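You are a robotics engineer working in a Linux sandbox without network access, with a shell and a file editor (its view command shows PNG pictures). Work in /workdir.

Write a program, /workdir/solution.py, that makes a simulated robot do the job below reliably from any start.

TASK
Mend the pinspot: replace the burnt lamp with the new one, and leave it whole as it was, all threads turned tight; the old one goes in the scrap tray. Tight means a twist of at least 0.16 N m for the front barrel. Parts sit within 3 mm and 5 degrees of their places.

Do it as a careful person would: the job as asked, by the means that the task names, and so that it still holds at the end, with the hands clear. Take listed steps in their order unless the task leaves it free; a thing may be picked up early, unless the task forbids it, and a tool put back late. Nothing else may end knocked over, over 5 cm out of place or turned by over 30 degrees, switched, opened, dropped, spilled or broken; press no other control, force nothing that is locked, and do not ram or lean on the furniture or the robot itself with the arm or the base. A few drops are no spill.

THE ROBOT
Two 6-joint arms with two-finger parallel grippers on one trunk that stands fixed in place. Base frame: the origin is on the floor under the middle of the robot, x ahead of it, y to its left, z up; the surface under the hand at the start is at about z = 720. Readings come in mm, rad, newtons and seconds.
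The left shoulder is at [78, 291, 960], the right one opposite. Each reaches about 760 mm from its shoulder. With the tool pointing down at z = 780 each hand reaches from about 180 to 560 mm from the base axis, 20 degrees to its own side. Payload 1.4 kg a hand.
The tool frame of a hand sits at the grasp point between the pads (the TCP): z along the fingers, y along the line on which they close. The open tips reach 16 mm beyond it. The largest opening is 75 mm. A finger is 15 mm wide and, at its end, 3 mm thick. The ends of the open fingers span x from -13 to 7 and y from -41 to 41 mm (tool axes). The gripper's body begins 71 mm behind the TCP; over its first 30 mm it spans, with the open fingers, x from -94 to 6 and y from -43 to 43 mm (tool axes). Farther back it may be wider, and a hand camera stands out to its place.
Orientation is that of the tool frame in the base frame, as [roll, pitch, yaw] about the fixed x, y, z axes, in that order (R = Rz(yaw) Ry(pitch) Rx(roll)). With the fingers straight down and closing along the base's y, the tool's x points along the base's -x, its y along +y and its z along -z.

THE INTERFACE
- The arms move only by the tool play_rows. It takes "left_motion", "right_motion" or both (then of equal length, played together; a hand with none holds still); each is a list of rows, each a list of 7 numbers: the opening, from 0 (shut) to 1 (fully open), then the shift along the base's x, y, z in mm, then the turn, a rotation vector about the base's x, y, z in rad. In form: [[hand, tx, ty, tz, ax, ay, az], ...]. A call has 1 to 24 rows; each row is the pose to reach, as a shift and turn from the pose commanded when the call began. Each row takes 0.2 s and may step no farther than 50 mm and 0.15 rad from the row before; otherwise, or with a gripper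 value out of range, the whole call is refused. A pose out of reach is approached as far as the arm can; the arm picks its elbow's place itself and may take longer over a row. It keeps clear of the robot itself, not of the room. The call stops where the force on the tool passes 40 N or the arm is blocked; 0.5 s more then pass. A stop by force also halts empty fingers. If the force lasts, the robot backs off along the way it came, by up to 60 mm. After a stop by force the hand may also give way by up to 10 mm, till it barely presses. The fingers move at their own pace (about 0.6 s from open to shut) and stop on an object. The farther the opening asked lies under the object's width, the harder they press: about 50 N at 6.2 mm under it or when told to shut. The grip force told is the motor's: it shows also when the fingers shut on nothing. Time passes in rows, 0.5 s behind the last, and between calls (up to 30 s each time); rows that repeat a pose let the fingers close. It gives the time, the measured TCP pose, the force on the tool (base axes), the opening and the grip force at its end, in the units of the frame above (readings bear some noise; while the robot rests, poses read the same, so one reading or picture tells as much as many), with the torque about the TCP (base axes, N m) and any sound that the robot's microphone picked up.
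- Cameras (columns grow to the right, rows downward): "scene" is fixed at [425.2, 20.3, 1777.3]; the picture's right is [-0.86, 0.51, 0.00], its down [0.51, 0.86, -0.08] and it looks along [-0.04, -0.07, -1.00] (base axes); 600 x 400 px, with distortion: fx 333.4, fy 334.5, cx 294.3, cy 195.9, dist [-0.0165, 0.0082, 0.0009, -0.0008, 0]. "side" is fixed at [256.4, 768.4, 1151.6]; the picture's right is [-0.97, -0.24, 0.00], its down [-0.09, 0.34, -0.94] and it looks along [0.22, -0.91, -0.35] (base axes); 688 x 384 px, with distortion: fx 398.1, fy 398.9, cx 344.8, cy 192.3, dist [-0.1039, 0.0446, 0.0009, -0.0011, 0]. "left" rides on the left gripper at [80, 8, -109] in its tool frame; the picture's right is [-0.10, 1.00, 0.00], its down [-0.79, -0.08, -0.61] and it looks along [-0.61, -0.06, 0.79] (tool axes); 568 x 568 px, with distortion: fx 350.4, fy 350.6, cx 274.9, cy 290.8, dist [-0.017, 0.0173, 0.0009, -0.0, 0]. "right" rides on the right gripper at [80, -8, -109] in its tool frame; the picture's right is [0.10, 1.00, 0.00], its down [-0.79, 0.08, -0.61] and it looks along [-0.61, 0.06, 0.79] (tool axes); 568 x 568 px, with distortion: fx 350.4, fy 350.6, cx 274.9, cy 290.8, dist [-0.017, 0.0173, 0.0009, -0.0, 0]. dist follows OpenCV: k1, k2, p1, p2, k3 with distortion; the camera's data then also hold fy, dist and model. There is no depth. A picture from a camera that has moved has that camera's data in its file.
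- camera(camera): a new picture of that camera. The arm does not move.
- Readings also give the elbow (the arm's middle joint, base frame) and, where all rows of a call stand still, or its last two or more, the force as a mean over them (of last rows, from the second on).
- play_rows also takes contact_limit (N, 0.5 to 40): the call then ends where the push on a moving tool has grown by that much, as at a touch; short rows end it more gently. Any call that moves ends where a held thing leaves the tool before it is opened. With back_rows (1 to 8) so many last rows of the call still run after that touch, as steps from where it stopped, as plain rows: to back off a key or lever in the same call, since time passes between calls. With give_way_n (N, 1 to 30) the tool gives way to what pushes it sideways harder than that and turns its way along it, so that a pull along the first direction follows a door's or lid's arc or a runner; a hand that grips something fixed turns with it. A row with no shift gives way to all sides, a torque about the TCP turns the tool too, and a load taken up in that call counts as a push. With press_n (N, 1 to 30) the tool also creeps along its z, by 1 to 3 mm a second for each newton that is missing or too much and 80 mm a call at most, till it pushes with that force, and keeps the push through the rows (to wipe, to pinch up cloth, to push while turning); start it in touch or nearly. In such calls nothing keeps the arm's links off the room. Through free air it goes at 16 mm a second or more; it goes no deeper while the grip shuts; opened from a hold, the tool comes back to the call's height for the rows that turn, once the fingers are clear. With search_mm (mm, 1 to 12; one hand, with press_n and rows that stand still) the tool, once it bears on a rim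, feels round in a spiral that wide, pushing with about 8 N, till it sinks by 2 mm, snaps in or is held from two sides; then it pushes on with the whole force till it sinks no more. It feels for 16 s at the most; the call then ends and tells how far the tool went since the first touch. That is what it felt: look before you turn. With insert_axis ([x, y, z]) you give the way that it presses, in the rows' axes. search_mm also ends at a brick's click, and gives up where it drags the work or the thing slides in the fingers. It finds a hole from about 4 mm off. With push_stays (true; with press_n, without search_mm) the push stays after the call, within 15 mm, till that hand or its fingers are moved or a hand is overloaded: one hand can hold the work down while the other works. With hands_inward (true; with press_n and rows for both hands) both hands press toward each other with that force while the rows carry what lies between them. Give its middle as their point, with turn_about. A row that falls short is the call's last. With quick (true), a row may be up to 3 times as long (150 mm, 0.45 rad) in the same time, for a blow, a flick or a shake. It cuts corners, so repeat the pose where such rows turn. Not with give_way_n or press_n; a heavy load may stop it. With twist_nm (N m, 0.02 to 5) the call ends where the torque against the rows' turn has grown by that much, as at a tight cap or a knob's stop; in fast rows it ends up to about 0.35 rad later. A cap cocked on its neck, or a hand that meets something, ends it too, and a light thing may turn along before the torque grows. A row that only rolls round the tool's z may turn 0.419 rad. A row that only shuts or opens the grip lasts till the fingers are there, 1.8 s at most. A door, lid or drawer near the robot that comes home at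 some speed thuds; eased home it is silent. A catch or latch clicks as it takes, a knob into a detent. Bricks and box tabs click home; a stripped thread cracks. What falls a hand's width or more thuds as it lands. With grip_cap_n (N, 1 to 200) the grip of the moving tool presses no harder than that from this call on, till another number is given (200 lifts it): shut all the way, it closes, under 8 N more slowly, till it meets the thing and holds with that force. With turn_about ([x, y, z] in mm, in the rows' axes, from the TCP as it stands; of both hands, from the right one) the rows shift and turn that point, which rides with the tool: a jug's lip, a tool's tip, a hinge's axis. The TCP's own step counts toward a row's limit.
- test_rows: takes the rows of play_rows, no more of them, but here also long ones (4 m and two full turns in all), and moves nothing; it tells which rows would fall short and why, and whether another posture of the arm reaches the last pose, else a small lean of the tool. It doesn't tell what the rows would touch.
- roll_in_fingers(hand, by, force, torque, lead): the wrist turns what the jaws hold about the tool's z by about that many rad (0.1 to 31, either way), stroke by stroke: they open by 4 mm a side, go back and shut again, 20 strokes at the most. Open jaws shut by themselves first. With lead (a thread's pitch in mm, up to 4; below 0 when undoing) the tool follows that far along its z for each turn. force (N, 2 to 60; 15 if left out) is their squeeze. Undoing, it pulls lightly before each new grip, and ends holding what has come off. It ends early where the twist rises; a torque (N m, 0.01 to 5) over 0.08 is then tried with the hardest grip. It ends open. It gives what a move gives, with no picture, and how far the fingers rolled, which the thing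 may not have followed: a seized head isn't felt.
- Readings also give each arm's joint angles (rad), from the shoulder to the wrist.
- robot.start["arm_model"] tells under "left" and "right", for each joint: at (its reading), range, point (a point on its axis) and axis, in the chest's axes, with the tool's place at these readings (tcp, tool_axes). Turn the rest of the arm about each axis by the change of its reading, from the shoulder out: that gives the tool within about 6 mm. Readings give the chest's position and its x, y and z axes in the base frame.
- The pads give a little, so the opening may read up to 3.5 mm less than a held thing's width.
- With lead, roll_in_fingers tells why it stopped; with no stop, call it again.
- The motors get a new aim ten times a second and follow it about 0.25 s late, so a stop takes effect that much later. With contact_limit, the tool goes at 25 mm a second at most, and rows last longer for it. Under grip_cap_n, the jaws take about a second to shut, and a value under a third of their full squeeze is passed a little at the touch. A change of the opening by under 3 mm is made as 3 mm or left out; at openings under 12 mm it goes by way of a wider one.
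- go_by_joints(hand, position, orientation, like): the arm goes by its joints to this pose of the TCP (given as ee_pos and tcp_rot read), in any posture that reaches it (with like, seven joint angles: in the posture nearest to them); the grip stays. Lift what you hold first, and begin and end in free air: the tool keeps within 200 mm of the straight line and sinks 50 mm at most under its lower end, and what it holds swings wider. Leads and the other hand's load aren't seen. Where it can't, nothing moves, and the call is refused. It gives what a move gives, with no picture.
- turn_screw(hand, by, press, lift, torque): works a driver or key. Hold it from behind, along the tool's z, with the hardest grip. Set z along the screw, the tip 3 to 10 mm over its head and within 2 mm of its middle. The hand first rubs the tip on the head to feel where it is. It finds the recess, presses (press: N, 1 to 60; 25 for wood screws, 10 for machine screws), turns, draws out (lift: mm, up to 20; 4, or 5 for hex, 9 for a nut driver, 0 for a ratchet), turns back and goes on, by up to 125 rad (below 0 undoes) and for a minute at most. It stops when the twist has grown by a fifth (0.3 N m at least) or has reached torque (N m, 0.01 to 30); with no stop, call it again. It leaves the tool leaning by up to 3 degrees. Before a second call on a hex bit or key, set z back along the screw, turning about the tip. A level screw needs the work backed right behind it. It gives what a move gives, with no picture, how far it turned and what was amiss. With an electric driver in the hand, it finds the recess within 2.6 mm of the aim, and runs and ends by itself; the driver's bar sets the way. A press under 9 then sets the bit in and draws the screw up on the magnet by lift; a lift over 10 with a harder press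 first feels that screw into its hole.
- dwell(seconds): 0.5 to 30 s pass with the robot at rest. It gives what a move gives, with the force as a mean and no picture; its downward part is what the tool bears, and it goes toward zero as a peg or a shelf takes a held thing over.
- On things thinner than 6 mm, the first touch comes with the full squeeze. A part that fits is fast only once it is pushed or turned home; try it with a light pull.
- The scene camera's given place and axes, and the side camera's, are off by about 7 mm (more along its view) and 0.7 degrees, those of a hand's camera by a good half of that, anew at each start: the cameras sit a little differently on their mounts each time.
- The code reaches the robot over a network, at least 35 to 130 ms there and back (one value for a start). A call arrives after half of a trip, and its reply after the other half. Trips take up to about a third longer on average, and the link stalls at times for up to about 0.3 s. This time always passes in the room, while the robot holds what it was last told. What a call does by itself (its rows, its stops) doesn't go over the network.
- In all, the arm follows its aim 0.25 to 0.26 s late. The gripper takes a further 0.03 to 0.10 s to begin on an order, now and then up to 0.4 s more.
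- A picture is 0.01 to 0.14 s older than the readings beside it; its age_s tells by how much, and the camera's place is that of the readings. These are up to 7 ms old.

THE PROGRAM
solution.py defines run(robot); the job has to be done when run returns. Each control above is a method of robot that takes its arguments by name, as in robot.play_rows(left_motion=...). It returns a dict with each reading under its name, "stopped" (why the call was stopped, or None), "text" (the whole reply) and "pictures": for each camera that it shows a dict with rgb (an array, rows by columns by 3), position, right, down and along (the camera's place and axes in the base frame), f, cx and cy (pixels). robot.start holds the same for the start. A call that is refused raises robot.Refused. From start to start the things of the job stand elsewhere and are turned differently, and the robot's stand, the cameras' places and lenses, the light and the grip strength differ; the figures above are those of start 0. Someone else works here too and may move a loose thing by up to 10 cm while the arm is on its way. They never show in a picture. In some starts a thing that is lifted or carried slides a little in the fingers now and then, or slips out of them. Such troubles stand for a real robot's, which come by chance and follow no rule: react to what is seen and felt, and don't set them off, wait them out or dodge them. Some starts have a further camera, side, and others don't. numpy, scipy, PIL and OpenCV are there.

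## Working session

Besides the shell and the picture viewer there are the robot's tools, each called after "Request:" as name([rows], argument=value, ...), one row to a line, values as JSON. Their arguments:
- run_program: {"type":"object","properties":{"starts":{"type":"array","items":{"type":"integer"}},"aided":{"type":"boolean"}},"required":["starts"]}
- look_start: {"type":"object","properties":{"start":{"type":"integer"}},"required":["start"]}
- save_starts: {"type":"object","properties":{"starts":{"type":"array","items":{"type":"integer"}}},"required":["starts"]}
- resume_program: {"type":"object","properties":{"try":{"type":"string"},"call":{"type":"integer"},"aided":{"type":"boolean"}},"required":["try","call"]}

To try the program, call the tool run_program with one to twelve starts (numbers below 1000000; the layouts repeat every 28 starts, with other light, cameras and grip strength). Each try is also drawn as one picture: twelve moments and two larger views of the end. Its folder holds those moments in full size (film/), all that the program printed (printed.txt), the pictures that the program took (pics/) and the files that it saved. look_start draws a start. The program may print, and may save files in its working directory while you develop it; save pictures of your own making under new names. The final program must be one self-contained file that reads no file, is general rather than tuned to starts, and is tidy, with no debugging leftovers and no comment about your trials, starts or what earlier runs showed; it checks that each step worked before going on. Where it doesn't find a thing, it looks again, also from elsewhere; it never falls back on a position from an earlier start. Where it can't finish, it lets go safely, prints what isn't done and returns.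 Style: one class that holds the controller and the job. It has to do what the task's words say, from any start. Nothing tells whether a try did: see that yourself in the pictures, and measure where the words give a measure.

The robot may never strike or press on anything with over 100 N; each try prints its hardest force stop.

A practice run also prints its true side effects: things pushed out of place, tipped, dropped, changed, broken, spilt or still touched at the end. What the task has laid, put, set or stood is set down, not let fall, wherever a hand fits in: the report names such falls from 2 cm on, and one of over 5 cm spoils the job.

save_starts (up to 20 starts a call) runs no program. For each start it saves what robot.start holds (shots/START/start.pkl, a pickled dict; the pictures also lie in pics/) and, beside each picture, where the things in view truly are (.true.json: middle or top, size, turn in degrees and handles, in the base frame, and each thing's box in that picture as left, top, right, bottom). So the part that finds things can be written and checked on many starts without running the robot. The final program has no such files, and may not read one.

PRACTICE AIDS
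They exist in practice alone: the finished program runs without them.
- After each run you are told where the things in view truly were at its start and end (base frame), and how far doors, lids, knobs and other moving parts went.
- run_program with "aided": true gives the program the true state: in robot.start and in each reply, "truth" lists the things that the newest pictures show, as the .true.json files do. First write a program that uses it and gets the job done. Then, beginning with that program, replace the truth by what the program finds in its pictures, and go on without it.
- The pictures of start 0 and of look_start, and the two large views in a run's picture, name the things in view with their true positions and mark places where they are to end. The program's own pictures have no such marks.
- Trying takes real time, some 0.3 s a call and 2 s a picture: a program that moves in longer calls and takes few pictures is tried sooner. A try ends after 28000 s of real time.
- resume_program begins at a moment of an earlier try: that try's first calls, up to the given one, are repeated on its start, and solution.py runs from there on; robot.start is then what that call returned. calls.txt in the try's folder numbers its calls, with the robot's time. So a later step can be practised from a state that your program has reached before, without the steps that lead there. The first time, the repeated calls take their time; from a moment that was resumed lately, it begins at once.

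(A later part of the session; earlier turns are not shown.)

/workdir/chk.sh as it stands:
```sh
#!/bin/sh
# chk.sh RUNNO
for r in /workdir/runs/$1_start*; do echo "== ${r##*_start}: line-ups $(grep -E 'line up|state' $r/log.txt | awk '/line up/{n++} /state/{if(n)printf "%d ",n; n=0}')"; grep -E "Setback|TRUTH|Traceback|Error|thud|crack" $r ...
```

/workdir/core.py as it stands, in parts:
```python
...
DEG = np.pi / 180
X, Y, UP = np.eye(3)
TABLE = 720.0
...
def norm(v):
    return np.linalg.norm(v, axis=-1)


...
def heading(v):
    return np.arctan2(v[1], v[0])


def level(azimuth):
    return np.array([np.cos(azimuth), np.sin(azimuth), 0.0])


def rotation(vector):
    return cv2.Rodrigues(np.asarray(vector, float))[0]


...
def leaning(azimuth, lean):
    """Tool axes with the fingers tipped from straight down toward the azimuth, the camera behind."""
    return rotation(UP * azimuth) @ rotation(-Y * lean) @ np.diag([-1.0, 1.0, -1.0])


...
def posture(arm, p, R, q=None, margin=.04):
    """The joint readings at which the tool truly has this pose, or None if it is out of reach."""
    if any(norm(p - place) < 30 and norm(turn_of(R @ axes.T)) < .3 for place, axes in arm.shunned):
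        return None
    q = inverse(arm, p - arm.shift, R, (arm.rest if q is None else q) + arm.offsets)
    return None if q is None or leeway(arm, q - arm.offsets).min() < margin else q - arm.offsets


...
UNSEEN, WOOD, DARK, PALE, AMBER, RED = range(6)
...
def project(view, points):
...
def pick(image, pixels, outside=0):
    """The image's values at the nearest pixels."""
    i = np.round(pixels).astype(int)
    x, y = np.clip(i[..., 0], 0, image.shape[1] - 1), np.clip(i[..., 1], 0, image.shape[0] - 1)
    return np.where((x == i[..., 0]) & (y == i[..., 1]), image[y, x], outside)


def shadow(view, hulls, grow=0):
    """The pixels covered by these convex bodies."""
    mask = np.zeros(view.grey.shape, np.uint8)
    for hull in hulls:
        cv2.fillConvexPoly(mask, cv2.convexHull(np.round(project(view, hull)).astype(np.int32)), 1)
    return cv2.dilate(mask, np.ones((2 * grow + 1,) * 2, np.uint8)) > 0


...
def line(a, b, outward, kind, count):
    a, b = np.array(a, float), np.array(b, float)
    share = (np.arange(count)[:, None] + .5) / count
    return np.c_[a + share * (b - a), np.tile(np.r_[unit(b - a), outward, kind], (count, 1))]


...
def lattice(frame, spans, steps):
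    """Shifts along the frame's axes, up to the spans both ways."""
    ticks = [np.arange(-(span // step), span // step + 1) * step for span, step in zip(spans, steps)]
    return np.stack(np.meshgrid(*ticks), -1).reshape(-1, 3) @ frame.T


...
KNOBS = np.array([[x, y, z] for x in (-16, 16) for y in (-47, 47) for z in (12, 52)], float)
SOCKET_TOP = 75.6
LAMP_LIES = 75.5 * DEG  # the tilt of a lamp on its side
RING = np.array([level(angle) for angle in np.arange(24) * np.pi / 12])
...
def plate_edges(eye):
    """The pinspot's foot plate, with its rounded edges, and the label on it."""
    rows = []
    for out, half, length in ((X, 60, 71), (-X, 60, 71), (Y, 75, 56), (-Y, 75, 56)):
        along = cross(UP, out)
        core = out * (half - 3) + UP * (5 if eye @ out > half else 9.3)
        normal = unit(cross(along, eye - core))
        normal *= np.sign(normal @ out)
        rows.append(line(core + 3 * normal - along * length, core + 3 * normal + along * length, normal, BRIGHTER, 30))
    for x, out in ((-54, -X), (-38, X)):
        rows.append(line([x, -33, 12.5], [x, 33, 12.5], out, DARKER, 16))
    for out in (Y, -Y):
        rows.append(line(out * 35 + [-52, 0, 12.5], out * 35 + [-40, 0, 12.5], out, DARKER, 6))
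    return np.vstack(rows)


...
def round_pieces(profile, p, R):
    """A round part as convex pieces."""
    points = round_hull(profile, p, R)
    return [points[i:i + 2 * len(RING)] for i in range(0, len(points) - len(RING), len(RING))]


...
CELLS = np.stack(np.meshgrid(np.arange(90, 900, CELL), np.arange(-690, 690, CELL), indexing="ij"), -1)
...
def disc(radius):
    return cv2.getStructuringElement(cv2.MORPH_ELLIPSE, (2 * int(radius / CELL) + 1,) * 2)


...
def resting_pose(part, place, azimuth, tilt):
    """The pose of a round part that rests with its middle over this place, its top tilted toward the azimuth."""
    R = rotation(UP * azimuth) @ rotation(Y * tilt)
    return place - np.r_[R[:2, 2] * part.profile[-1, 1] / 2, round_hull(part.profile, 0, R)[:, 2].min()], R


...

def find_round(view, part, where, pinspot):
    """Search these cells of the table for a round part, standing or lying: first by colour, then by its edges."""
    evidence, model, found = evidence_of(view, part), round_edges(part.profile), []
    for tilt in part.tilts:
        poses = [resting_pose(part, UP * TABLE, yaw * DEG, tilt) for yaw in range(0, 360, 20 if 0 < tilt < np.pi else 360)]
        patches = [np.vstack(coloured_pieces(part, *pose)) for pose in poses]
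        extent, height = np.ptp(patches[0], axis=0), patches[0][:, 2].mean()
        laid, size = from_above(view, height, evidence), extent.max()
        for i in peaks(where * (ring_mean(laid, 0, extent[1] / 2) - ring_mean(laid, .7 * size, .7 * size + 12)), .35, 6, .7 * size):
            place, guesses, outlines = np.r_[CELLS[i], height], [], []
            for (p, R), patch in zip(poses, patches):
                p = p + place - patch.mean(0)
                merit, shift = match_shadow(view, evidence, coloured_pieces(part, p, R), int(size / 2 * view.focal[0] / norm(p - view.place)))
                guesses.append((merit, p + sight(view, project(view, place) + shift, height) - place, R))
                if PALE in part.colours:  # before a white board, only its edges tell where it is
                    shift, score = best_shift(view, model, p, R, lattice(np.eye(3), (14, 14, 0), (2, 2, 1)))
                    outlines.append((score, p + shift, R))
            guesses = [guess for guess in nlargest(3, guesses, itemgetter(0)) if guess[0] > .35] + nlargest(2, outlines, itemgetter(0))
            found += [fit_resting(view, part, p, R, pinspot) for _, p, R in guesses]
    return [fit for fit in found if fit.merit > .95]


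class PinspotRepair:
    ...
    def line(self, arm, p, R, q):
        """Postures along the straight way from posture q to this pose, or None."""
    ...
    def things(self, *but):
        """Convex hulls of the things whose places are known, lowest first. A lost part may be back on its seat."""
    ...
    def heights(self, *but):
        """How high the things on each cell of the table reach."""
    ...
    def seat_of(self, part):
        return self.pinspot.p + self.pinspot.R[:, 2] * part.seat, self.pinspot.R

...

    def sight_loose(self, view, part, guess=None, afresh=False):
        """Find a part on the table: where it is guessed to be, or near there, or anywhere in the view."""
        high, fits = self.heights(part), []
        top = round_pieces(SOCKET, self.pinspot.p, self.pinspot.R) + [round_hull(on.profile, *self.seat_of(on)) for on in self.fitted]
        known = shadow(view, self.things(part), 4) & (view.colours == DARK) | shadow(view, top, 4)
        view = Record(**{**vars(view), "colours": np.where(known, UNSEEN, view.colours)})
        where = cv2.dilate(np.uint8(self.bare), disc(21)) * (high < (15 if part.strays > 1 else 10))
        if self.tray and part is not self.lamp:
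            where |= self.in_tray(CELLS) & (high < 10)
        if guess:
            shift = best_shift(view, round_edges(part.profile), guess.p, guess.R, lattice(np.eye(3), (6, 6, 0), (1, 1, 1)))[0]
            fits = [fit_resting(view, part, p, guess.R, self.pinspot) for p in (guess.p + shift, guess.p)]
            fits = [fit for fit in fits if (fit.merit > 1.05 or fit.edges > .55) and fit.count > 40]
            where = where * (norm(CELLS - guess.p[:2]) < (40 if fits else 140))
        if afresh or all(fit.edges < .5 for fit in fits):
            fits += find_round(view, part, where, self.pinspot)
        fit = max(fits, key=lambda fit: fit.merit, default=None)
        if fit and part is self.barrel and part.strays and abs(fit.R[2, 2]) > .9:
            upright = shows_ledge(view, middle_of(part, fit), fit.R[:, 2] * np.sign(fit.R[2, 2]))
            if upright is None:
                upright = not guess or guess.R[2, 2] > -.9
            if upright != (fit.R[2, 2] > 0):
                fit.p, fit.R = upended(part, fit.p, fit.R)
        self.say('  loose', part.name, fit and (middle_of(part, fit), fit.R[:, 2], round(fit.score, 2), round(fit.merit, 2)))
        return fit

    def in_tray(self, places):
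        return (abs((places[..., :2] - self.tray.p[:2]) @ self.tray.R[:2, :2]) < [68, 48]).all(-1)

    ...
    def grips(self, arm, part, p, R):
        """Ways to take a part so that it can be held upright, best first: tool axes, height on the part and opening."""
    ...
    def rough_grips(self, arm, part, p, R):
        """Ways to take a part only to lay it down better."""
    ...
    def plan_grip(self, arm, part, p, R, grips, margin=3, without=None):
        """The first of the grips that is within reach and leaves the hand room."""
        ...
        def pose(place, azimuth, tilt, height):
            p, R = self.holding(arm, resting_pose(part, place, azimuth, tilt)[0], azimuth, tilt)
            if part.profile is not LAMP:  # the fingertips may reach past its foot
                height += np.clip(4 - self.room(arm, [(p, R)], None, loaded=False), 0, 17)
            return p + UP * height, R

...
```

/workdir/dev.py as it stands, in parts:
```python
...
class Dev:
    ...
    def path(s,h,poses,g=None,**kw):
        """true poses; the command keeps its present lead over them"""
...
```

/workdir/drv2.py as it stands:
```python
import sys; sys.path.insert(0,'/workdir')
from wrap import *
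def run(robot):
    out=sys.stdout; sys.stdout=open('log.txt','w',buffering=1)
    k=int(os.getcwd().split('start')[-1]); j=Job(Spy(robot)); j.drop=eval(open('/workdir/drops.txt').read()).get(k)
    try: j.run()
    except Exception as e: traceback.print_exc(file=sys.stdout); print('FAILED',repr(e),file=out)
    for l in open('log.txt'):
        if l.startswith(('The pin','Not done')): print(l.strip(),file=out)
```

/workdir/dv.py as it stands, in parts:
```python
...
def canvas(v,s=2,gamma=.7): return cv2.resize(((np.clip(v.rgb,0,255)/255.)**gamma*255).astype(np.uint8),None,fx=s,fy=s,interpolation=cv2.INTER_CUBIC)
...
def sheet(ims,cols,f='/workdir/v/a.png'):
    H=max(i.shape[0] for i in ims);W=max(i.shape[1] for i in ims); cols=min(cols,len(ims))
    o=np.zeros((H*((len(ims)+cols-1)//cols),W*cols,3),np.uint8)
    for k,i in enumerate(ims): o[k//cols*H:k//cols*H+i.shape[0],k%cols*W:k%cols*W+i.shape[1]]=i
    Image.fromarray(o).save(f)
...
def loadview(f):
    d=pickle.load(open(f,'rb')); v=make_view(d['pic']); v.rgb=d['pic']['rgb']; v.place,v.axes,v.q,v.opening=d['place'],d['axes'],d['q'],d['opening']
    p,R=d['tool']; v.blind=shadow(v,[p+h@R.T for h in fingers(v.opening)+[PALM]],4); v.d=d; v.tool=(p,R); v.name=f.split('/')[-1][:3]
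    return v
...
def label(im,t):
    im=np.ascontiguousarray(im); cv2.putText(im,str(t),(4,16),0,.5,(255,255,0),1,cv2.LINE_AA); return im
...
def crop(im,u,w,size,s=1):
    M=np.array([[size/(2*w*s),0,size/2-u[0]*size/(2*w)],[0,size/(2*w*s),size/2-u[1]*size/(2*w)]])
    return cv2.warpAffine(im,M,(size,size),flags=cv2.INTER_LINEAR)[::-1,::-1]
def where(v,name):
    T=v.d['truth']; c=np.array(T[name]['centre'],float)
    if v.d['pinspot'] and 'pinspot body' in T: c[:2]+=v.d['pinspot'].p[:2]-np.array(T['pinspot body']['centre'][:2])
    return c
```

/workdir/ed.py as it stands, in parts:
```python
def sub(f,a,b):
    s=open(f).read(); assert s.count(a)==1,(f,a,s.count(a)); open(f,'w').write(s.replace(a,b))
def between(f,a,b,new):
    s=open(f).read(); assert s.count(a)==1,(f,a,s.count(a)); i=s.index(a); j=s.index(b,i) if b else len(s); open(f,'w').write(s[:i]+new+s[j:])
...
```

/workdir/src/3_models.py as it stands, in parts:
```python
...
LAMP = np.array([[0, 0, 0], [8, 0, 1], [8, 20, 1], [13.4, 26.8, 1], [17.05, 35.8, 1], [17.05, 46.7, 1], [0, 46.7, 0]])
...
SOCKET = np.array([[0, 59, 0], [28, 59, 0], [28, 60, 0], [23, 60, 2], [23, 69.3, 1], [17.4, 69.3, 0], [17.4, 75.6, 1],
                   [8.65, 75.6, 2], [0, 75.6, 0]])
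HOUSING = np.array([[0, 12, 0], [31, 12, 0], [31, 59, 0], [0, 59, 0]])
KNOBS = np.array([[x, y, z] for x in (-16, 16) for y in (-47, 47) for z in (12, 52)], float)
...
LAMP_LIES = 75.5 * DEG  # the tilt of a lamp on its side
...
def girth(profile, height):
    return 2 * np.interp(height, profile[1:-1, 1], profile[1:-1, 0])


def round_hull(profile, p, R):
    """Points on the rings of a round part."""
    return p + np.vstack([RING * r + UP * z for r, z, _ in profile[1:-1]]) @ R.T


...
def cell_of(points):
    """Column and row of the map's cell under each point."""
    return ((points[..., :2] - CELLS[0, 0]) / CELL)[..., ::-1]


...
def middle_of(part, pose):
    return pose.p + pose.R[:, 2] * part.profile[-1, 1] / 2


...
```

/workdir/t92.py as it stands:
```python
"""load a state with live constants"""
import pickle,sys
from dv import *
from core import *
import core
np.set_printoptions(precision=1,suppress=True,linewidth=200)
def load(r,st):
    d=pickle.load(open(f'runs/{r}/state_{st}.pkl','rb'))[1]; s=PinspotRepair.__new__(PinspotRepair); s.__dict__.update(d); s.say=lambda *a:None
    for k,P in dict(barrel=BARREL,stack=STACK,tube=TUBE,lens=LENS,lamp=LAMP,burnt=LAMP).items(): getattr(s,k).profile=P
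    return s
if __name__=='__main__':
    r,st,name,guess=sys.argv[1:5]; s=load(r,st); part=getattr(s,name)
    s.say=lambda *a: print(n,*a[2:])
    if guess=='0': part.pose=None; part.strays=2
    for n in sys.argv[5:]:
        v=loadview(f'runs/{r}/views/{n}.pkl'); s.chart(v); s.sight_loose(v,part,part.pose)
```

View /workdir/v/a.png

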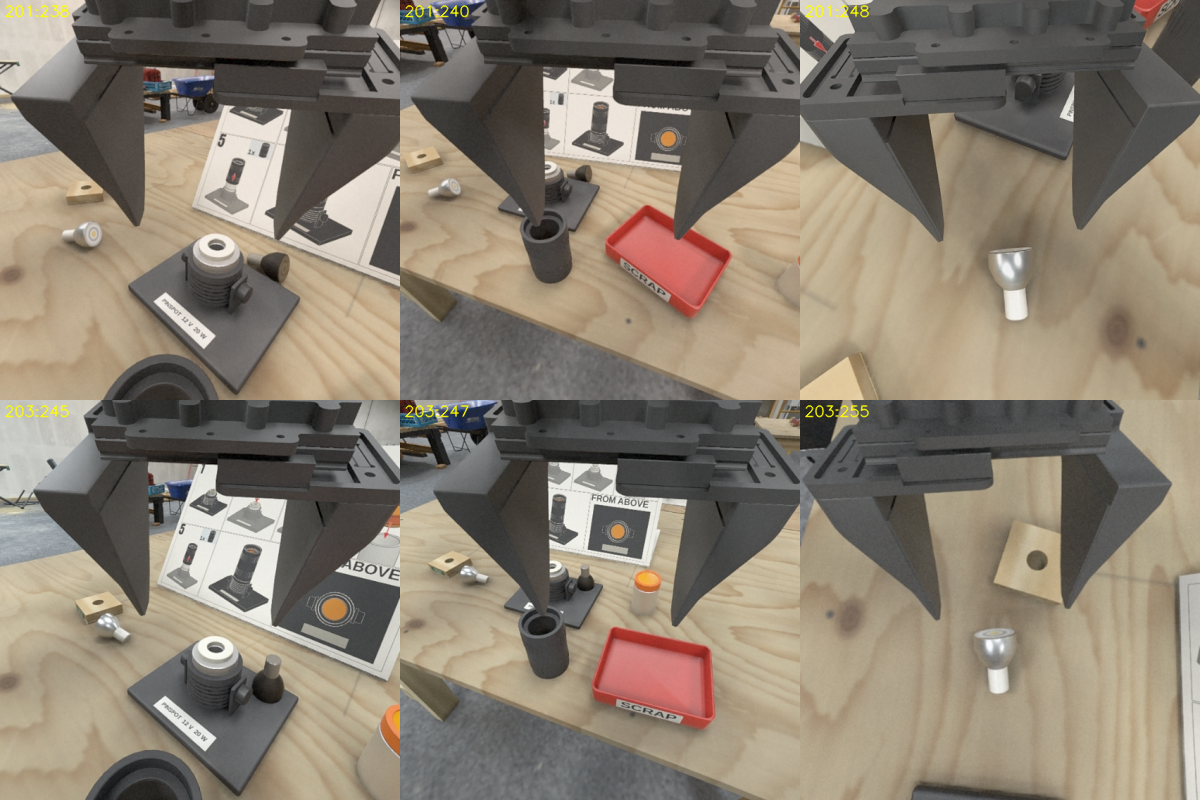

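```bash
cd /workdir; cat > t93.py <<'E'
from t92 import *
ims=[]
for a in sys.argv[1:]:
    r,st,ns=a.split(':'); s=load(r,st)
    for n in ns.split(','):
        v=loadview(f'runs/{r}/views/{n}.pkl'); P=v.d['pinspot']; s.pinspot=P
        top=[P.p+lattice(P.R,(57,72,0),(57,72,1))+UP*12.5]
        up=[P.p+KNOBS@P.R.T]+[round_hull(pr,P.p,P.R) for pr in (HOUSING,SOCKET)]
        plate=shadow(v,top)&~shadow(v,up,4)&~v.blind&(v.colours==DARK)
        g=np.median(v.grey[plate]); sh=v.grey/g
        im=canvas(v,1); o=im.copy(); o[plate]=(0,150,0); o[plate&(sh<.7)]=(255,0,0); o[plate&(sh>1.4)]=(255,255,255)
        u=project(v,P.p+UP*30); w=110*350/norm(P.p-v.place)
        ims+=[label(crop(im,u,w,300),f'{r[9:]}:{n} {g:.0f}'),crop(o,u,w,300)]
sheet(ims,4)
E
ls runs/087_start20[0456]/views | tr '\n' ' ' | cut -c1-1500; python3 t93.py 087_start203:233:245,247 087_start201:225:238,240
```

```text
runs/087_start200/views: 003.pkl 005.pkl 007.pkl 009.pkl 011.pkl 013.pkl 015.pkl 017.pkl 019.pkl 021.pkl 023.pkl 025.pkl 027.pkl 029.pkl 031.pkl 033.pkl 035.pkl 037.pkl 040.pkl 042.pkl 044.pkl 046.pkl 048.pkl 050.pkl 052.pkl 054.pkl 056.pkl 058.pkl 060.pkl 062.pkl 064.pkl 066.pkl 068.pkl 070.pkl 079.pkl 088.pkl 097.pkl 105.pkl 114.pkl 123.pkl 133.pkl 143.pkl 155.pkl 165.pkl 167.pkl 173.pkl 175.pkl 183.pkl 186.pkl 192.pkl 194.pkl 215.pkl 222.pkl 224.pkl 227.pkl 229.pkl 231.pkl 233.pkl 235.pkl 244.pkl 246.pkl 252.pkl 254.pkl 257.pkl 265.pkl 271.pkl 274.pkl 286.pkl 287.pkl 288.pkl 290.pkl 291.pkl 307.pkl 318.pkl 326.pkl 328.pkl 348.pkl 355.pkl 357.pkl 381.pkl 383.pkl 391.pkl 400.pkl 409.pkl 418.pkl 427.pkl 436.pkl 445.pkl 454.pkl 462.pkl 491.pkl  runs/087_start204/views: 003.pkl 005.pkl 007.pkl 009.pkl 011.pkl 013.pkl 015.pkl 017.pkl 019.pkl 021.pkl 023.pkl 025.pkl 027.pkl 029.pkl 031.pkl 033.pkl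 035.pkl 037.pkl 039.pkl 041.pkl 043.pkl 046.pkl 048.pkl 050.pkl 052.pkl 054.pkl 056.pkl 058.pkl 060.pkl 062.pkl 064.pkl 066.pkl 068.pkl 070.pkl 072.pkl 074.pkl 076.pkl 085.pkl 092.pkl 098.pkl 104.pkl 110.pkl 117.pkl 124.pkl 133.pkl 142.pkl 151.pkl 160.pkl 162.pkl 168.pkl 170.pkl 182.pkl 184.pkl 190.pkl 192.pkl 214.pkl 221.pkl 223.pkl 227.pkl 229.pkl 231.pkl 233.pkl 241.pkl 243.pkl 249.pkl 251.pkl 255.pkl 264.pkl 270.pkl 273.pkl 282.pkl 283.pkl 284.pkl 286.pkl 287.pkl 297.pkl 298.pkl 304.pkl 317.pkl 327.pkl 329.pkl 349.pkl 358.pkl 360.pkl 383.pkl 385.pkl 395.pkl 402.pkl 409.pkl 415.pkl 4
```

View /workdir/v/a.png

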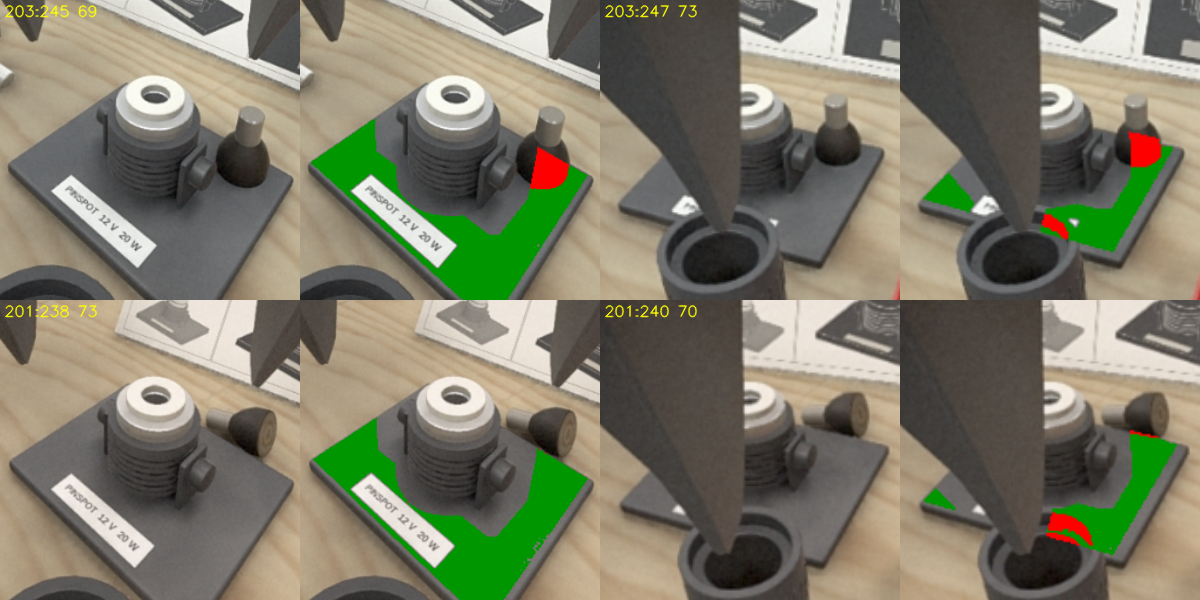

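```bash
cd /workdir; cp core.py core_old.py; python3 - <<'E'
from ed import *
between(J,'''    def sight_loose(self, view, part, guess=None, afresh=False):''','''        if guess:
            shift''','''    def past_known(self, view, part):
        """The view with the known things left out that may be taken for this part. The pinspot's plate counts as table."""
        (plate, *others), dark = self.things(part), view.colours == DARK
        bright = round_pieces(SOCKET, self.pinspot.p, self.pinspot.R) + [self.pinspot.p + LABEL @ self.pinspot.R.T]
        bright += [round_hull(on.profile, *self.seat_of(on)) for on in self.fitted]
        colours = np.where(shadow(view, [plate, *others], 4) & dark | shadow(view, bright, 4), UNSEEN, view.colours)
        plate = shadow(view, [plate]) & ~shadow(view, others) & ~view.blind & dark
        if plate.any() and part is not self.barrel:  # the barrel has the plate's shade, the burnt lamp a darker one
            colours[plate] = np.where(view.grey[plate] < .7 * np.percentile(view.grey[plate], 75), DARK, WOOD)
        return Record(**{**vars(view), "colours": colours})

    def sight_loose(self, view, part, guess=None, afresh=False):
        """Find a loose part: where it is guessed to be, or near there, or anywhere in the view."""
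        view, high, fits, near = self.past_known(view, part), self.heights(part), [], True
        table = cv2.dilate(np.uint8(self.bare), disc(21)) * (high < (15 if part.strays > 1 else 10))
        if self.tray and part is not self.lamp:
            table |= self.in_tray(CELLS) & (high < 10)
''')
sub(J,'''            where = where * (norm(CELLS - guess.p[:2]) < (40 if fits else 140))
''','''            near = norm(CELLS - guess.p[:2]) < (40 if fits else 140)
''')
sub(J,'''            fits += find_round(view, part, where, self.pinspot)
''','''            fits += find_round(view, part, table * near, TABLE, self.pinspot)
            if part.strays and part is not self.barrel:
                fits += find_round(view, part, (abs(high - PLATE) < 3) * near, TABLE + PLATE, self.pinspot)
''')
sub(M,'''def find_round(view, part, where, pinspot):
    """Search these cells of the table for a round part, standing or lying: first by colour, then by its edges."""''','''def find_round(view, part, where, floor, pinspot):
    """Search these cells of a level floor for a round part, standing or lying: first by colour, then by its edges."""''')
sub(M,"resting_pose(part, UP * TABLE, yaw * DEG, tilt)","resting_pose(part, UP * floor, yaw * DEG, tilt)")
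sub(M,'''SOCKET_TOP = 75.6
''','''PLATE, SOCKET_TOP = 12.5, 75.6
LABEL = np.array([[x, y, PLATE] for x in (-54, -38) for y in (-35, 35)])
''')
sub(M,"line([x, -33, 12.5], [x, 33, 12.5], out","line([x, -33, PLATE], [x, 33, PLATE], out")
sub(M,"line(out * 35 + [-52, 0, 12.5], out * 35 + [-40, 0, 12.5], out","line(out * 35 + [-52, 0, PLATE], out * 35 + [-40, 0, PLATE], out")
E
./build.sh; python3 t92.py 087_start201 225 burnt 0 238 240 242 248;  python3 t92.py 087_start203 233 burnt 0 245 247 249 255 257; grep -n "def shadow" -A16 src/2_vision.py
```

```text
238 (array([581.1,   6.7, 733. ]), array([ 0. , -1. ,  0.3]), 0.79, np.float64(1.2))
240 (array([580.9,   1.1, 731.7]), array([ 0. , -1. ,  0.3]), 0.75, np.float64(1.07))
242 None
248 None
245 (array([563.6, -22.4, 753.9]), array([ 0.,  0., -1.]), 0.94, np.float64(1.45))
247 (array([563.3, -25.8, 750.9]), array([ 0.,  0., -1.]), 0.94, np.float64(1.42))
249 None
255 None
257 None
63:def shadow(view, hulls, grow=0):
64-    """The pixels covered by these convex bodies."""
65-    mask = np.zeros(view.grey.shape, np.uint8)
66-    for hull in hulls:
67-        cv2.fillConvexPoly(mask, cv2.convexHull(np.round(project(view, hull)).astype(np.int32)), 1)
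68-    return cv2.dilate(mask, np.ones((2 * grow + 1,) * 2, np.uint8)) > 0
69-
70-
71-def masked(view, hulls):
72-    """The view with these convex bodies blanked out as well."""
73-    return Record(**{**vars(view), "blind": view.blind | shadow(view, hulls, 4)})
74-
75-
76-def line(a, b, outward, kind, count):
77-    a, b = np.array(a, float), np.array(b, float)
78-    share = (np.arange(count)[:, None] + .5) / count
79-    return np.c_[a + share * (b - a), np.tile(np.r_[unit(b - a), outward, kind], (count, 1))]
```

```bash
cd /workdir; cat > t94.py <<'E'
from t92 import *
from multiprocessing import Pool
s=load(sys.argv[1],sys.argv[2]); part=s.burnt; s.right.held=None; s.fitted=[]
P=s.pinspot
def one(k):
    rng=np.random.default_rng(k)
    while True:
        d=rng.uniform(-1,1,2)*[115,130]; tilt=[np.pi,LAMP_LIES][k%2]
        on=(abs(d)<[50,65]).all()
        p,R=resting_pose(part,np.r_[P.p[:2]+d,TABLE+PLATE*on],rng.uniform(0,6.3),tilt)
        h=round_hull(LAMP,p,R); part.pose=None
        if (h[:,2]-TABLE-pick(s.heights(part),cell_of(h))).min()>-1.5: break
    part.pose=Record(p=p,R=R); ok=''
    for arm in (s.right,s.left):
        g=s.grips(arm,part,p,R)+s.rough_grips(arm,part,p,R)
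        if s.plan_grip(arm,part,p,R,g,0): ok=arm.name[0]; break
    return d,on,k%2,ok,R[:,2]
with Pool(2) as pool: R=pool.map(one,range(int(sys.argv[3])))
from collections import Counter
print(P.p,Counter((bool(r[1]),r[2],r[3]) for r in R))
for r in R:
    if not r[3]: print(r[0],r[1],r[4])
E
time python3 t94.py 087_start203 233 120
```

```text
[519.8  23.  719.9] Counter({(False, 0, 'r'): 43, (False, 1, 'r'): 28, (False, 1, 'l'): 18, (False, 0, 'l'): 10, (False, 1, ''): 7, (True, 0, 'r'): 6, (True, 1, ''): 3, (True, 1, 'r'): 3, (True, 1, 'l'): 1, (True, 0, 'l'): 1})
[ 37.5 -58.4] True [0.6 0.7 0.3]
[ 79.4 -88.1] False [-0.9 -0.4  0.3]
[  71.7 -122.5] False [-0.9 -0.3  0.3]
[39.4 33.1] True [ 0.5 -0.8  0.3]
[101.8 -50.1] False [-0.   1.   0.3]
[  96.5 -111.4] False [ 0.9 -0.4  0.3]
[-44.3 -40.9] True [0.  1.  0.3]
[ 72.8 -70.4] False [0.2 1.  0.3]
[-79.7 -86. ] False [-1.  -0.   0.3]
[-98.8 -90.8] False [0.6 0.8 0.3]
real	0m14.947s
user	0m26.078s
sys	0m0.253s
```

```bash
cd /workdir; echo "{201:('burnt',0,.06),203:('burnt',0,.0),207:('burnt',0,0),208:('burnt',0,0),209:('lamp',0,.97),210:('lamp',0,.93),211:('burnt',0,.02),212:('lamp',0,.9),213:('burnt',0,0)}" > drops.txt; cp drv2.py solution.py
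```

```text
(no output)
```

Request:
run_program(starts=[180,201,203,207,208,209,210,211,212,213], aided=true)

```text
start 180: the program ran to its end; ended at 977 s after 458 calls; force stops 0; side effects: none; picture: runs/088_start180/film.png
truly, at the start (base frame, mm): amber filter lens middle [505.0, 30.0, 848.0], turned -90.0 degrees; new lamp middle [619.0, 159.0, 733.0], turned -23.0 degrees; front barrel middle [505.0, 30.0, 826.0], turned -90.0 degrees; scrap tray top [525.0, -307.0, 724.0], turned -82.0 degrees; pinspot body middle [505.0, 30.0, 758.0], turned -90.0 degrees; lamp block middle [513.0, 312.0, 729.0], turned -102.0 degrees; scrap tray middle [525.0, -307.0, 736.0], turned -82.0 degrees
truly, at the end (base frame, mm): lens tube middle [505.0, 30.0, 817.0], turned -90.0 degrees; amber filter lens middle [505.0, 30.0, 848.0], turned -90.0 degrees; new lamp middle [505.0, 30.0, 804.0], turned 148.0 degrees; front barrel middle [505.0, 30.0, 826.0], turned -146.0 degrees; burnt lamp middle [526.0, -317.0, 738.0], turned -29.0 degrees; scrap tray top [525.0, -307.0, 724.0], turned -82.0 degrees; lamp block middle [513.0, 312.0, 729.0], turned -102.0 degrees; scrap tray middle [525.0, -307.0, 736.0], turned -82.0 degrees
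The pinspot is mended.

start 201: the program ran to its end; ended at 696 s after 305 calls; force stops 0; side effects: ps burnt was dropped, not set down; picture: runs/088_start201/film.png
truly, at the start (base frame, mm): amber filter lens middle [505.0, 30.0, 848.0], turned -90.0 degrees; new lamp middle [447.0, 225.0, 733.0], turned 120.0 degrees; front barrel middle [505.0, 30.0, 826.0], turned -90.0 degrees; scrap tray top [445.0, -190.0, 724.0], turned -113.0 degrees; scrap tray middle [445.0, -190.0, 736.0], turned -113.0 degrees; pinspot body middle [505.0, 30.0, 758.0], turned -90.0 degrees; lamp block middle [516.0, 350.0, 729.0], turned -121.0 degrees
truly, at the end (base frame, mm): lens tube middle [452.0, -363.0, 747.0], turned -144.0 degrees; amber filter lens middle [453.0, -363.0, 778.0], turned -142.0 degrees; new lamp middle [447.0, 225.0, 733.0], turned 120.0 degrees; front barrel middle [375.0, -41.0, 766.0], turned -38.0 degrees; burnt lamp middle [586.0, 50.0, 733.0], turned 165.0 degrees; scrap tray top [445.0, -190.0, 724.0], turned -113.0 degrees; lamp block middle [516.0, 350.0, 729.0], turned -121.0 degrees; scrap tray middle [445.0, -190.0, 736.0], turned -113.0 degrees
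Not done: scrapping it, plugging the new lamp in, putting tube and lens back, screwing the front barrel on tight.

start 203: the program ran to its end; ended at 1023 s after 505 calls; force stops 0; side effects: none; picture: runs/088_start203/film.png
truly, at the start (base frame, mm): amber filter lens middle [505.0, 30.0, 848.0], turned -90.0 degrees; new lamp middle [495.0, 205.0, 734.0], turned -145.0 degrees; front barrel middle [505.0, 30.0, 826.0], turned -90.0 degrees; scrap tray top [400.0, -177.0, 724.0], turned -86.0 degrees; scrap tray middle [400.0, -177.0, 736.0], turned -86.0 degrees; pinspot body middle [505.0, 30.0, 758.0], turned -90.0 degrees; lamp block middle [517.0, 294.0, 729.0], turned -99.0 degrees
truly, at the end (base frame, mm): lens tube middle [505.0, 30.0, 817.0], turned -96.0 degrees; amber filter lens middle [505.0, 30.0, 848.0], turned -93.0 degrees; new lamp middle [505.0, 29.0, 804.0], turned 122.0 degrees; front barrel middle [505.0, 29.0, 826.0], turned -52.0 degrees; burnt lamp middle [403.0, -174.0, 748.0], turned 75.0 degrees; scrap tray top [400.0, -177.0, 724.0], turned -86.0 degrees; scrap tray middle [400.0, -177.0, 736.0], turned -86.0 degrees; lamp block middle [517.0, 294.0, 729.0], turned -99.0 degrees
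The pinspot is mended.

start 207: the program ran to its end; ended at 654 s after 276 calls; force stops 0; side effects: ps burnt was dropped, not set down; picture: runs/088_start207/film.png
truly, at the start (base frame, mm): amber filter lens middle [505.0, -70.0, 848.0], turned -90.0 degrees; new lamp middle [455.0, 43.0, 733.0], turned -106.0 degrees; front barrel middle [505.0, -70.0, 826.0], turned -90.0 degrees; scrap tray top [441.0, -392.0, 724.0], turned -61.0 degrees; scrap tray middle [441.0, -392.0, 736.0], turned -61.0 degrees; pinspot body middle [505.0, -70.0, 758.0], turned -90.0 degrees; lamp block middle [504.0, 214.0, 729.0], turned -99.0 degrees
truly, at the end (base frame, mm): lens tube middle [400.0, -214.0, 747.0], turned -107.0 degrees; amber filter lens middle [400.0, -214.0, 778.0], turned -107.0 degrees; new lamp middle [455.0, 43.0, 733.0], turned -106.0 degrees; front barrel middle [508.0, -230.0, 766.0], turned -159.0 degrees; burnt lamp middle [574.0, -38.0, 739.0], turned -61.0 degrees; scrap tray top [441.0, -392.0, 724.0], turned -61.0 degrees; scrap tray middle [441.0, -392.0, 736.0], turned -61.0 degrees; lamp block middle [504.0, 214.0, 729.0], turned -99.0 degrees
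Not done: scrapping it, plugging the new lamp in, putting tube and lens back, screwing the front barrel on tight.

start 208: the program ran to its end; ended at 998 s after 480 calls; force stops 0; side effects: none; picture: runs/088_start208/film.png
truly, at the start (base frame, mm): amber filter lens middle [505.0, 30.0, 848.0], turned -90.0 degrees; new lamp middle [619.0, 159.0, 733.0], turned -23.0 degrees; front barrel middle [505.0, 30.0, 826.0], turned -90.0 degrees; scrap tray top [525.0, -307.0, 724.0], turned -82.0 degrees; pinspot body middle [505.0, 30.0, 758.0], turned -90.0 degrees; scrap tray middle [525.0, -307.0, 736.0], turned -82.0 degrees; lamp block middle [513.0, 312.0, 729.0], turned -102.0 degrees
truly, at the end (base frame, mm): lens tube middle [504.0, 30.0, 817.0], turned -95.0 degrees; amber filter lens middle [504.0, 30.0, 848.0], turned -95.0 degrees; new lamp middle [505.0, 30.0, 804.0], turned 134.0 degrees; front barrel middle [505.0, 30.0, 826.0], turned -141.0 degrees; burnt lamp middle [526.0, -312.0, 737.0], turned 102.0 degrees; scrap tray top [525.0, -307.0, 724.0], turned -82.0 degrees; lamp block middle [513.0, 312.0, 729.0], turned -102.0 degrees; scrap tray middle [525.0, -307.0, 736.0], turned -82.0 degrees
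The pinspot is mended.

start 209: the program ran to its end; ended at 777 s after 336 calls; force stops 0; side effects: none; picture: runs/088_start209/film.png
truly, at the start (base frame, mm): amber filter lens middle [505.0, -70.0, 848.0], turned -90.0 degrees; new lamp middle [377.0, 82.0, 734.0], turned -5.0 degrees; front barrel middle [505.0, -70.0, 826.0], turned -90.0 degrees; scrap tray top [450.0, -357.0, 724.0], turned -88.0 degrees; scrap tray middle [450.0, -357.0, 736.0], turned -88.0 degrees; pinspot body middle [505.0, -70.0, 758.0], turned -90.0 degrees
truly, at the end (base frame, mm): lens tube middle [572.0, -222.0, 747.0], turned -112.0 degrees; amber filter lens middle [572.0, -222.0, 778.0], turned -111.0 degrees; new lamp middle [639.0, -12.0, 734.0], turned 114.0 degrees; front barrel middle [387.0, -201.0, 766.0], turned -85.0 degrees; burnt lamp middle [450.0, -357.0, 738.0], turned -175.0 degrees; scrap tray top [450.0, -357.0, 724.0], turned -88.0 degrees; scrap tray middle [450.0, -357.0, 736.0], turned -88.0 degrees
Not done: plugging the new lamp in, putting tube and lens back, screwing the front barrel on tight.

start 210: the program ran to its end; ended at 1041 s after 508 calls; force stops 0; side effects: none; picture: runs/088_start210/film.png
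truly, at the start (base frame, mm): amber filter lens middle [405.0, 30.0, 848.0], turned -90.0 degrees; new lamp middle [407.0, 350.0, 733.0], turned 129.0 degrees; front barrel middle [405.0, 30.0, 826.0], turned -90.0 degrees; scrap tray top [347.0, -256.0, 724.0], turned -100.0 degrees; lamp block middle [330.0, 243.0, 729.0], turned -114.0 degrees; scrap tray middle [347.0, -256.0, 736.0], turned -100.0 degrees; pinspot body middle [405.0, 30.0, 758.0], turned -90.0 degrees; pinspot leaflet middle [683.0, -55.0, 853.0], turned -95.0 degrees
truly, at the end (base frame, mm): lens tube middle [405.0, 31.0, 817.0], turned -91.0 degrees; amber filter lens middle [405.0, 30.0, 848.0], turned -91.0 degrees; new lamp middle [405.0, 30.0, 804.0], turned -138.0 degrees; front barrel middle [405.0, 30.0, 826.0], turned -75.0 degrees; burnt lamp middle [348.0, -253.0, 738.0], turned 167.0 degrees; scrap tray top [348.0, -256.0, 724.0], turned -99.0 degrees; lamp block middle [329.0, 244.0, 729.0], turned -116.0 degrees; scrap tray middle [348.0, -256.0, 736.0], turned -99.0 degrees
The pinspot is mended.

start 211: the program ran to its end; ended at 1022 s after 499 calls; force stops 0; side effects: none; picture: runs/088_start211/film.png
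truly, at the start (base frame, mm): amber filter lens middle [505.0, 30.0, 848.0], turned -90.0 degrees; new lamp middle [525.0, 167.0, 734.0], turned 132.0 degrees; front barrel middle [505.0, 30.0, 826.0], turned -90.0 degrees; scrap tray top [471.0, -205.0, 724.0], turned -105.0 degrees; scrap tray middle [471.0, -205.0, 736.0], turned -105.0 degrees; pinspot body middle [505.0, 30.0, 758.0], turned -90.0 degrees
truly, at the end (base frame, mm): lens tube middle [506.0, 30.0, 817.0], turned -92.0 degrees; amber filter lens middle [506.0, 30.0, 848.0], turned -90.0 degrees; new lamp middle [505.0, 30.0, 804.0], turned 127.0 degrees; front barrel middle [505.0, 30.0, 826.0], turned -86.0 degrees; burnt lamp middle [473.0, -213.0, 737.0], turned -141.0 degrees; scrap tray top [471.0, -205.0, 724.0], turned -106.0 degrees; scrap tray middle [471.0, -205.0, 736.0], turned -106.0 degrees
The pinspot is mended.

start 212: the program ran to its end; ended at 995 s after 499 calls; force stops 0; side effects: none; picture: runs/088_start212/film.png
truly, at the start (base frame, mm): amber filter lens middle [455.0, -20.0, 848.0], turned -90.0 degrees; new lamp middle [509.0, 201.0, 734.0], turned 162.0 degrees; front barrel middle [455.0, -20.0, 826.0], turned -90.0 degrees; scrap tray top [500.0, -230.0, 724.0], turned -123.0 degrees; pinspot body middle [455.0, -20.0, 758.0], turned -90.0 degrees; lamp block middle [422.0, 317.0, 729.0], turned -90.0 degrees; scrap tray middle [500.0, -230.0, 736.0], turned -123.0 degrees
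truly, at the end (base frame, mm): lens tube middle [454.0, -19.0, 817.0], turned -93.0 degrees; amber filter lens middle [455.0, -20.0, 848.0], turned -94.0 degrees; new lamp middle [455.0, -20.0, 804.0], turned -123.0 degrees; front barrel middle [455.0, -20.0, 826.0], turned -67.0 degrees; burnt lamp middle [502.0, -244.0, 738.0], turned -40.0 degrees; scrap tray top [500.0, -230.0, 724.0], turned -123.0 degrees; lamp block middle [422.0, 317.0, 729.0], turned -90.0 degrees; scrap tray middle [500.0, -230.0, 736.0], turned -123.0 degrees
The pinspot is mended.

start 213: the program ran to its end; ended at 923 s after 363 calls; force stops 0; side effects: ps burnt was dropped, not set down; picture: runs/088_start213/film.png
truly, at the start (base frame, mm): amber filter lens middle [505.0, 30.0, 848.0], turned -90.0 degrees; new lamp middle [584.0, 153.0, 734.0], turned -142.0 degrees; front barrel middle [505.0, 30.0, 826.0], turned -90.0 degrees; scrap tray top [506.0, -167.0, 724.0], turned -105.0 degrees; scrap tray middle [506.0, -167.0, 736.0], turned -105.0 degrees; pinspot body middle [505.0, 30.0, 758.0], turned -90.0 degrees; lamp block middle [513.0, 337.0, 729.0], turned -72.0 degrees
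truly, at the end (base frame, mm): lens tube middle [456.0, -321.0, 747.0], turned -133.0 degrees; amber filter lens middle [456.0, -321.0, 778.0], turned -132.0 degrees; new lamp middle [584.0, 153.0, 734.0], turned -142.0 degrees; front barrel middle [380.0, -89.0, 766.0], turned -138.0 degrees; burnt lamp middle [717.0, 132.0, 744.0], turned 28.0 degrees; scrap tray top [506.0, -167.0, 724.0], turned -105.0 degrees; lamp block middle [513.0, 337.0, 729.0], turned -72.0 degrees; scrap tray middle [506.0, -167.0, 736.0], turned -105.0 degrees
Not done: scrapping it, plugging the new lamp in, putting tube and lens back, screwing the front barrel on tight.
```

```bash
cd /workdir; cp cand_086.py solution.py; ./chk.sh 088 10
```

```text
== 180: line-ups 3 2 2 
== 201: line-ups 
      1 Setback: the burnt lamp slipped out of the fingers.
      1 Setback: the right hand finds no way to grip the burnt lamp.
      1 Setback: the left hand finds no way to grip the burnt lamp.
      1 Setback: the right hand finds no way to grip the burnt lamp.
      1 Setback: the left hand finds no way to grip the burnt lamp.
      1 Setback: the right hand finds no way to grip the burnt lamp.
      1 Setback: the left hand finds no way to grip the burnt lamp.
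      1 Setback: the right hand finds no way to grip the burnt lamp.
      1 Setback: the left hand finds no way to grip the burnt lamp.
      1 Setback: the right hand finds no way to grip the burnt lamp.
== 203: line-ups 3 2 2 
      1      241 heard thud
      1 Setback: the burnt lamp slipped out of the fingers.
== 207: line-ups 
      1      205 heard thud
      1 Setback: the burnt lamp slipped out of the fingers.
      1 Setback: the right hand finds no way to grip the burnt lamp.
      1 Setback: the left hand finds no way to grip the burnt lamp.
      1 Setback: the right hand finds no way to grip the burnt lamp.
      1 Setback: the left hand finds no way to grip the burnt lamp.
      1 Setback: the right hand finds no way to grip the burnt lamp.
      1 Setback: the left hand finds no way to grip the burnt lamp.
      1 Setback: the right hand finds no way to grip the burnt lamp.
      1 Setback: the left hand finds no way to grip the burnt lamp.
== 208: line-ups 3 2 2 
      1 Setback: the burnt lamp slipped out of the fingers.
== 209: line-ups 
      1 Setback: the new lamp slipped out of the fingers.
      1      271 heard thud
      1       271 TRUTH new lamp [495.0, -63.0, 819.0] -> [639.0, -12.0, 734.0] tilt 75
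      1 Setback: the fingers did not close on the new lamp.
      1 Setback: the left hand finds no way to grip the new lamp.
      1 Setback: the right hand finds no way to grip the new lamp.
      1 Setback: the left hand finds no way to grip the new lamp.
      1 Setback: the right hand finds no way to grip the new lamp.
      1 Setback: the left hand finds no way to grip the new lamp.
      1 Setback: the right hand finds no way to grip the new lamp.
== 210: line-ups 3 2 2 
      1      248 heard thud
      1 Setback: the new lamp slipped out of the fingers.
== 211: line-ups 3 2 2 
      1      221 heard thud
      1 Setback: the burnt lamp slipped out of the fingers.
      1       353 TRUTH front barrel [376.0, -64.0, 766.0] -> [383.0, 10.0, 766.0] tilt 0
== 212: line-ups 4 2 2 
      1      252 heard thud, thud
      1 Setback: the new lamp slipped out of the fingers.
== 213: line-ups 
      1      223 heard thud
      1 Setback: the burnt lamp slipped out of the fingers.
      3 Setback: the burnt lamp is nowhere in sight.
      1 Setback: the left hand finds no way to grip the burnt lamp.
      1 Setback: the right hand finds no way to grip the burnt lamp.
      1 Setback: the left hand finds no way to grip the burnt lamp.
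      1 Setback: the right hand finds no way to grip the burnt lamp.
      1 Setback: the left hand finds no way to grip the burnt lamp.
      1 Setback: the right hand finds no way to grip the burnt lamp.
      1 Setback: the left hand finds no way to grip the burnt lamp.
```

```bash
cd /workdir; for r in 201 207 209 213; do echo $r $(ls -t runs/088_start$r/*.pkl | head -1); grep "loose" runs/088_start$r/log.txt | tail -2 | cut -c1-150; done
cat > t95.py <<'E'
from t92 import *
from collections import Counter
import os
def grips(s,arm,part,p,R,skews,banks=(0,14,-14,26,-26,38,-38),leans=(0,15,-15,30,42)):
    top=R[:,2]
    axes=[rotation(level(heading(top)+sk*DEG) * bank * DEG) @ leaning(heading(top) + turn+sk*DEG, lean * DEG) for sk in skews for bank in banks for lean in leans for turn in (0, np.pi)]
    return [(tool, height, min(girth(part.profile, height) + room, 75)) for room in (18, 11) for height in (41,4.5) for tool in axes]
if __name__=='__main__':
  for r in (201,207,209,213):
    f=max(glob.glob(f'runs/088_start{r}/state_*.pkl'),key=os.path.getmtime); s=load(f'088_start{r}',f.split('_')[-1][:-4])
    part=s.lamp if r==209 else s.burnt; p,R=part.pose.p,part.pose.R
    print(r,middle_of(part,part.pose),R[:,2],s.pinspot.p)
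    for arm in (s.right,s.left):
        arm.shunned=[]
        out=[]
        for sk in (0,25,-25,45,-45,65,-65,90):
            g=grips(s,arm,part,p,R,[sk]); out.append((sk,int(bool(s.plan_grip(arm,part,p,R,g,0))), sum(posture(arm,p+R[:,2]*h,t,margin=.06) is not None for t,h,o in g)))
        print('  ',arm.name,out)
    high=s.heights(part); im=np.uint8(np.dstack([np.clip(high*3,0,255),s.bare*120,s.bare*60]))
    for u in cell_of(round_hull(LAMP,p,R)).round().astype(int): im[u[1],u[0]]=(0,0,255)
    globals().setdefault('ims',[]).append(cv2.resize(im[80:240,150:330][::-1,::-1],None,fx=3,fy=3,interpolation=0))
  sheet(ims,2)
E
python3 t95.py
```

```text
201 runs/088_start201/state_251.pkl
[249 t545 c49]   loose burnt lamp None
[251 t553 c50]   loose burnt lamp (array([589. ,  48.8, 733.8]), array([-0.3, -0.9,  0.3]), 0.96, np.float64(1.57))
207 runs/088_start207/state_224.pkl
[222 t490 c42]   loose burnt lamp (array([562.8, -37.7, 738.1]), array([ 0.9,  0.5, -0.1]), 0.68, np.float64(1.13))
[224 t496 c46]   loose burnt lamp (array([562.8, -39. , 738.2]), array([ 0.9,  0.5, -0.1]), 0.73, np.float64(1.2))
209 runs/088_start209/state_287.pkl
[285 t626 c44]   loose new lamp (array([634.1, -12.8, 730.1]), array([0.9, 0.3, 0.3]), 0.73, np.float64(1.44))
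[287 t633 c46]   loose new lamp (array([636.9, -15.4, 731.9]), array([0.9, 0.3, 0.3]), 0.85, np.float64(1.54))
213 runs/088_start213/state_320.pkl
[318 t776 c157]   loose burnt lamp (array([723.3, 127.4, 742.5]), array([ 0.,  0., -1.]), 0.86, np.float64(0.0))
[320 t780 c158]   loose burnt lamp (array([723. , 128.1, 743. ]), array([ 0.,  0., -1.]), 0.9, np.float64(1.2))
201 [589.   48.8 733.8] [-0.3 -0.9  0.3] [504.8  27.9 719.9]
   right [(0, 0, 18), (25, 0, 32), (-25, 0, 14), (45, 0, 30), (-45, 0, 14), (65, 0, 34), (-65, 0, 18), (90, 0, 18)]
   left [(0, 0, 98), (25, 0, 56), (-25, 0, 84), (45, 1, 44), (-45, 0, 48), (65, 1, 48), (-65, 1, 44), (90, 1, 50)]
207 [562.8 -39.  738.2] [ 0.9  0.5 -0.1] [492.7 -72.  719.7]
   right [(0, 0, 56), (25, 0, 50), (-25, 1, 52), (45, 0, 46), (-45, 0, 46), (65, 0, 72), (-65, 1, 74), (90, 0, 100)]
   left [(0, 0, 46), (25, 0, 76), (-25, 1, 34), (45, 0, 70), (-45, 1, 40), (65, 0, 40), (-65, 1, 48), (90, 1, 38)]
209 [636.9 -15.4 731.9] [0.9 0.3 0.3] [501.  -71.9 719.1]
   right [(0, 0, 26), (25, 0, 22), (-25, 0, 22), (45, 1, 26), (-45, 1, 26), (65, 0, 28), (-65, 1, 40), (90, 0, 50)]
   left [(0, 0, 18), (25, 0, 32), (-25, 1, 18), (45, 0, 30), (-45, 1, 12), (65, 0, 24), (-65, 1, 14), (90, 0, 16)]
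213 [723.  128.1 743. ] [ 0.  0. -1.] [508.6  26.2 719.5]
   right [(0, 0, 0), (25, 0, 0), (-25, 0, 0), (45, 0, 0), (-45, 0, 0), (65, 0, 0), (-65, 0, 0), (90, 0, 0)]
   left [(0, 1, 6), (25, 1, 14), (-25, 1, 8), (45, 1, 8), (-45, 1, 8), (65, 1, 8), (-65, 0, 2), (90, 0, 0)]
```

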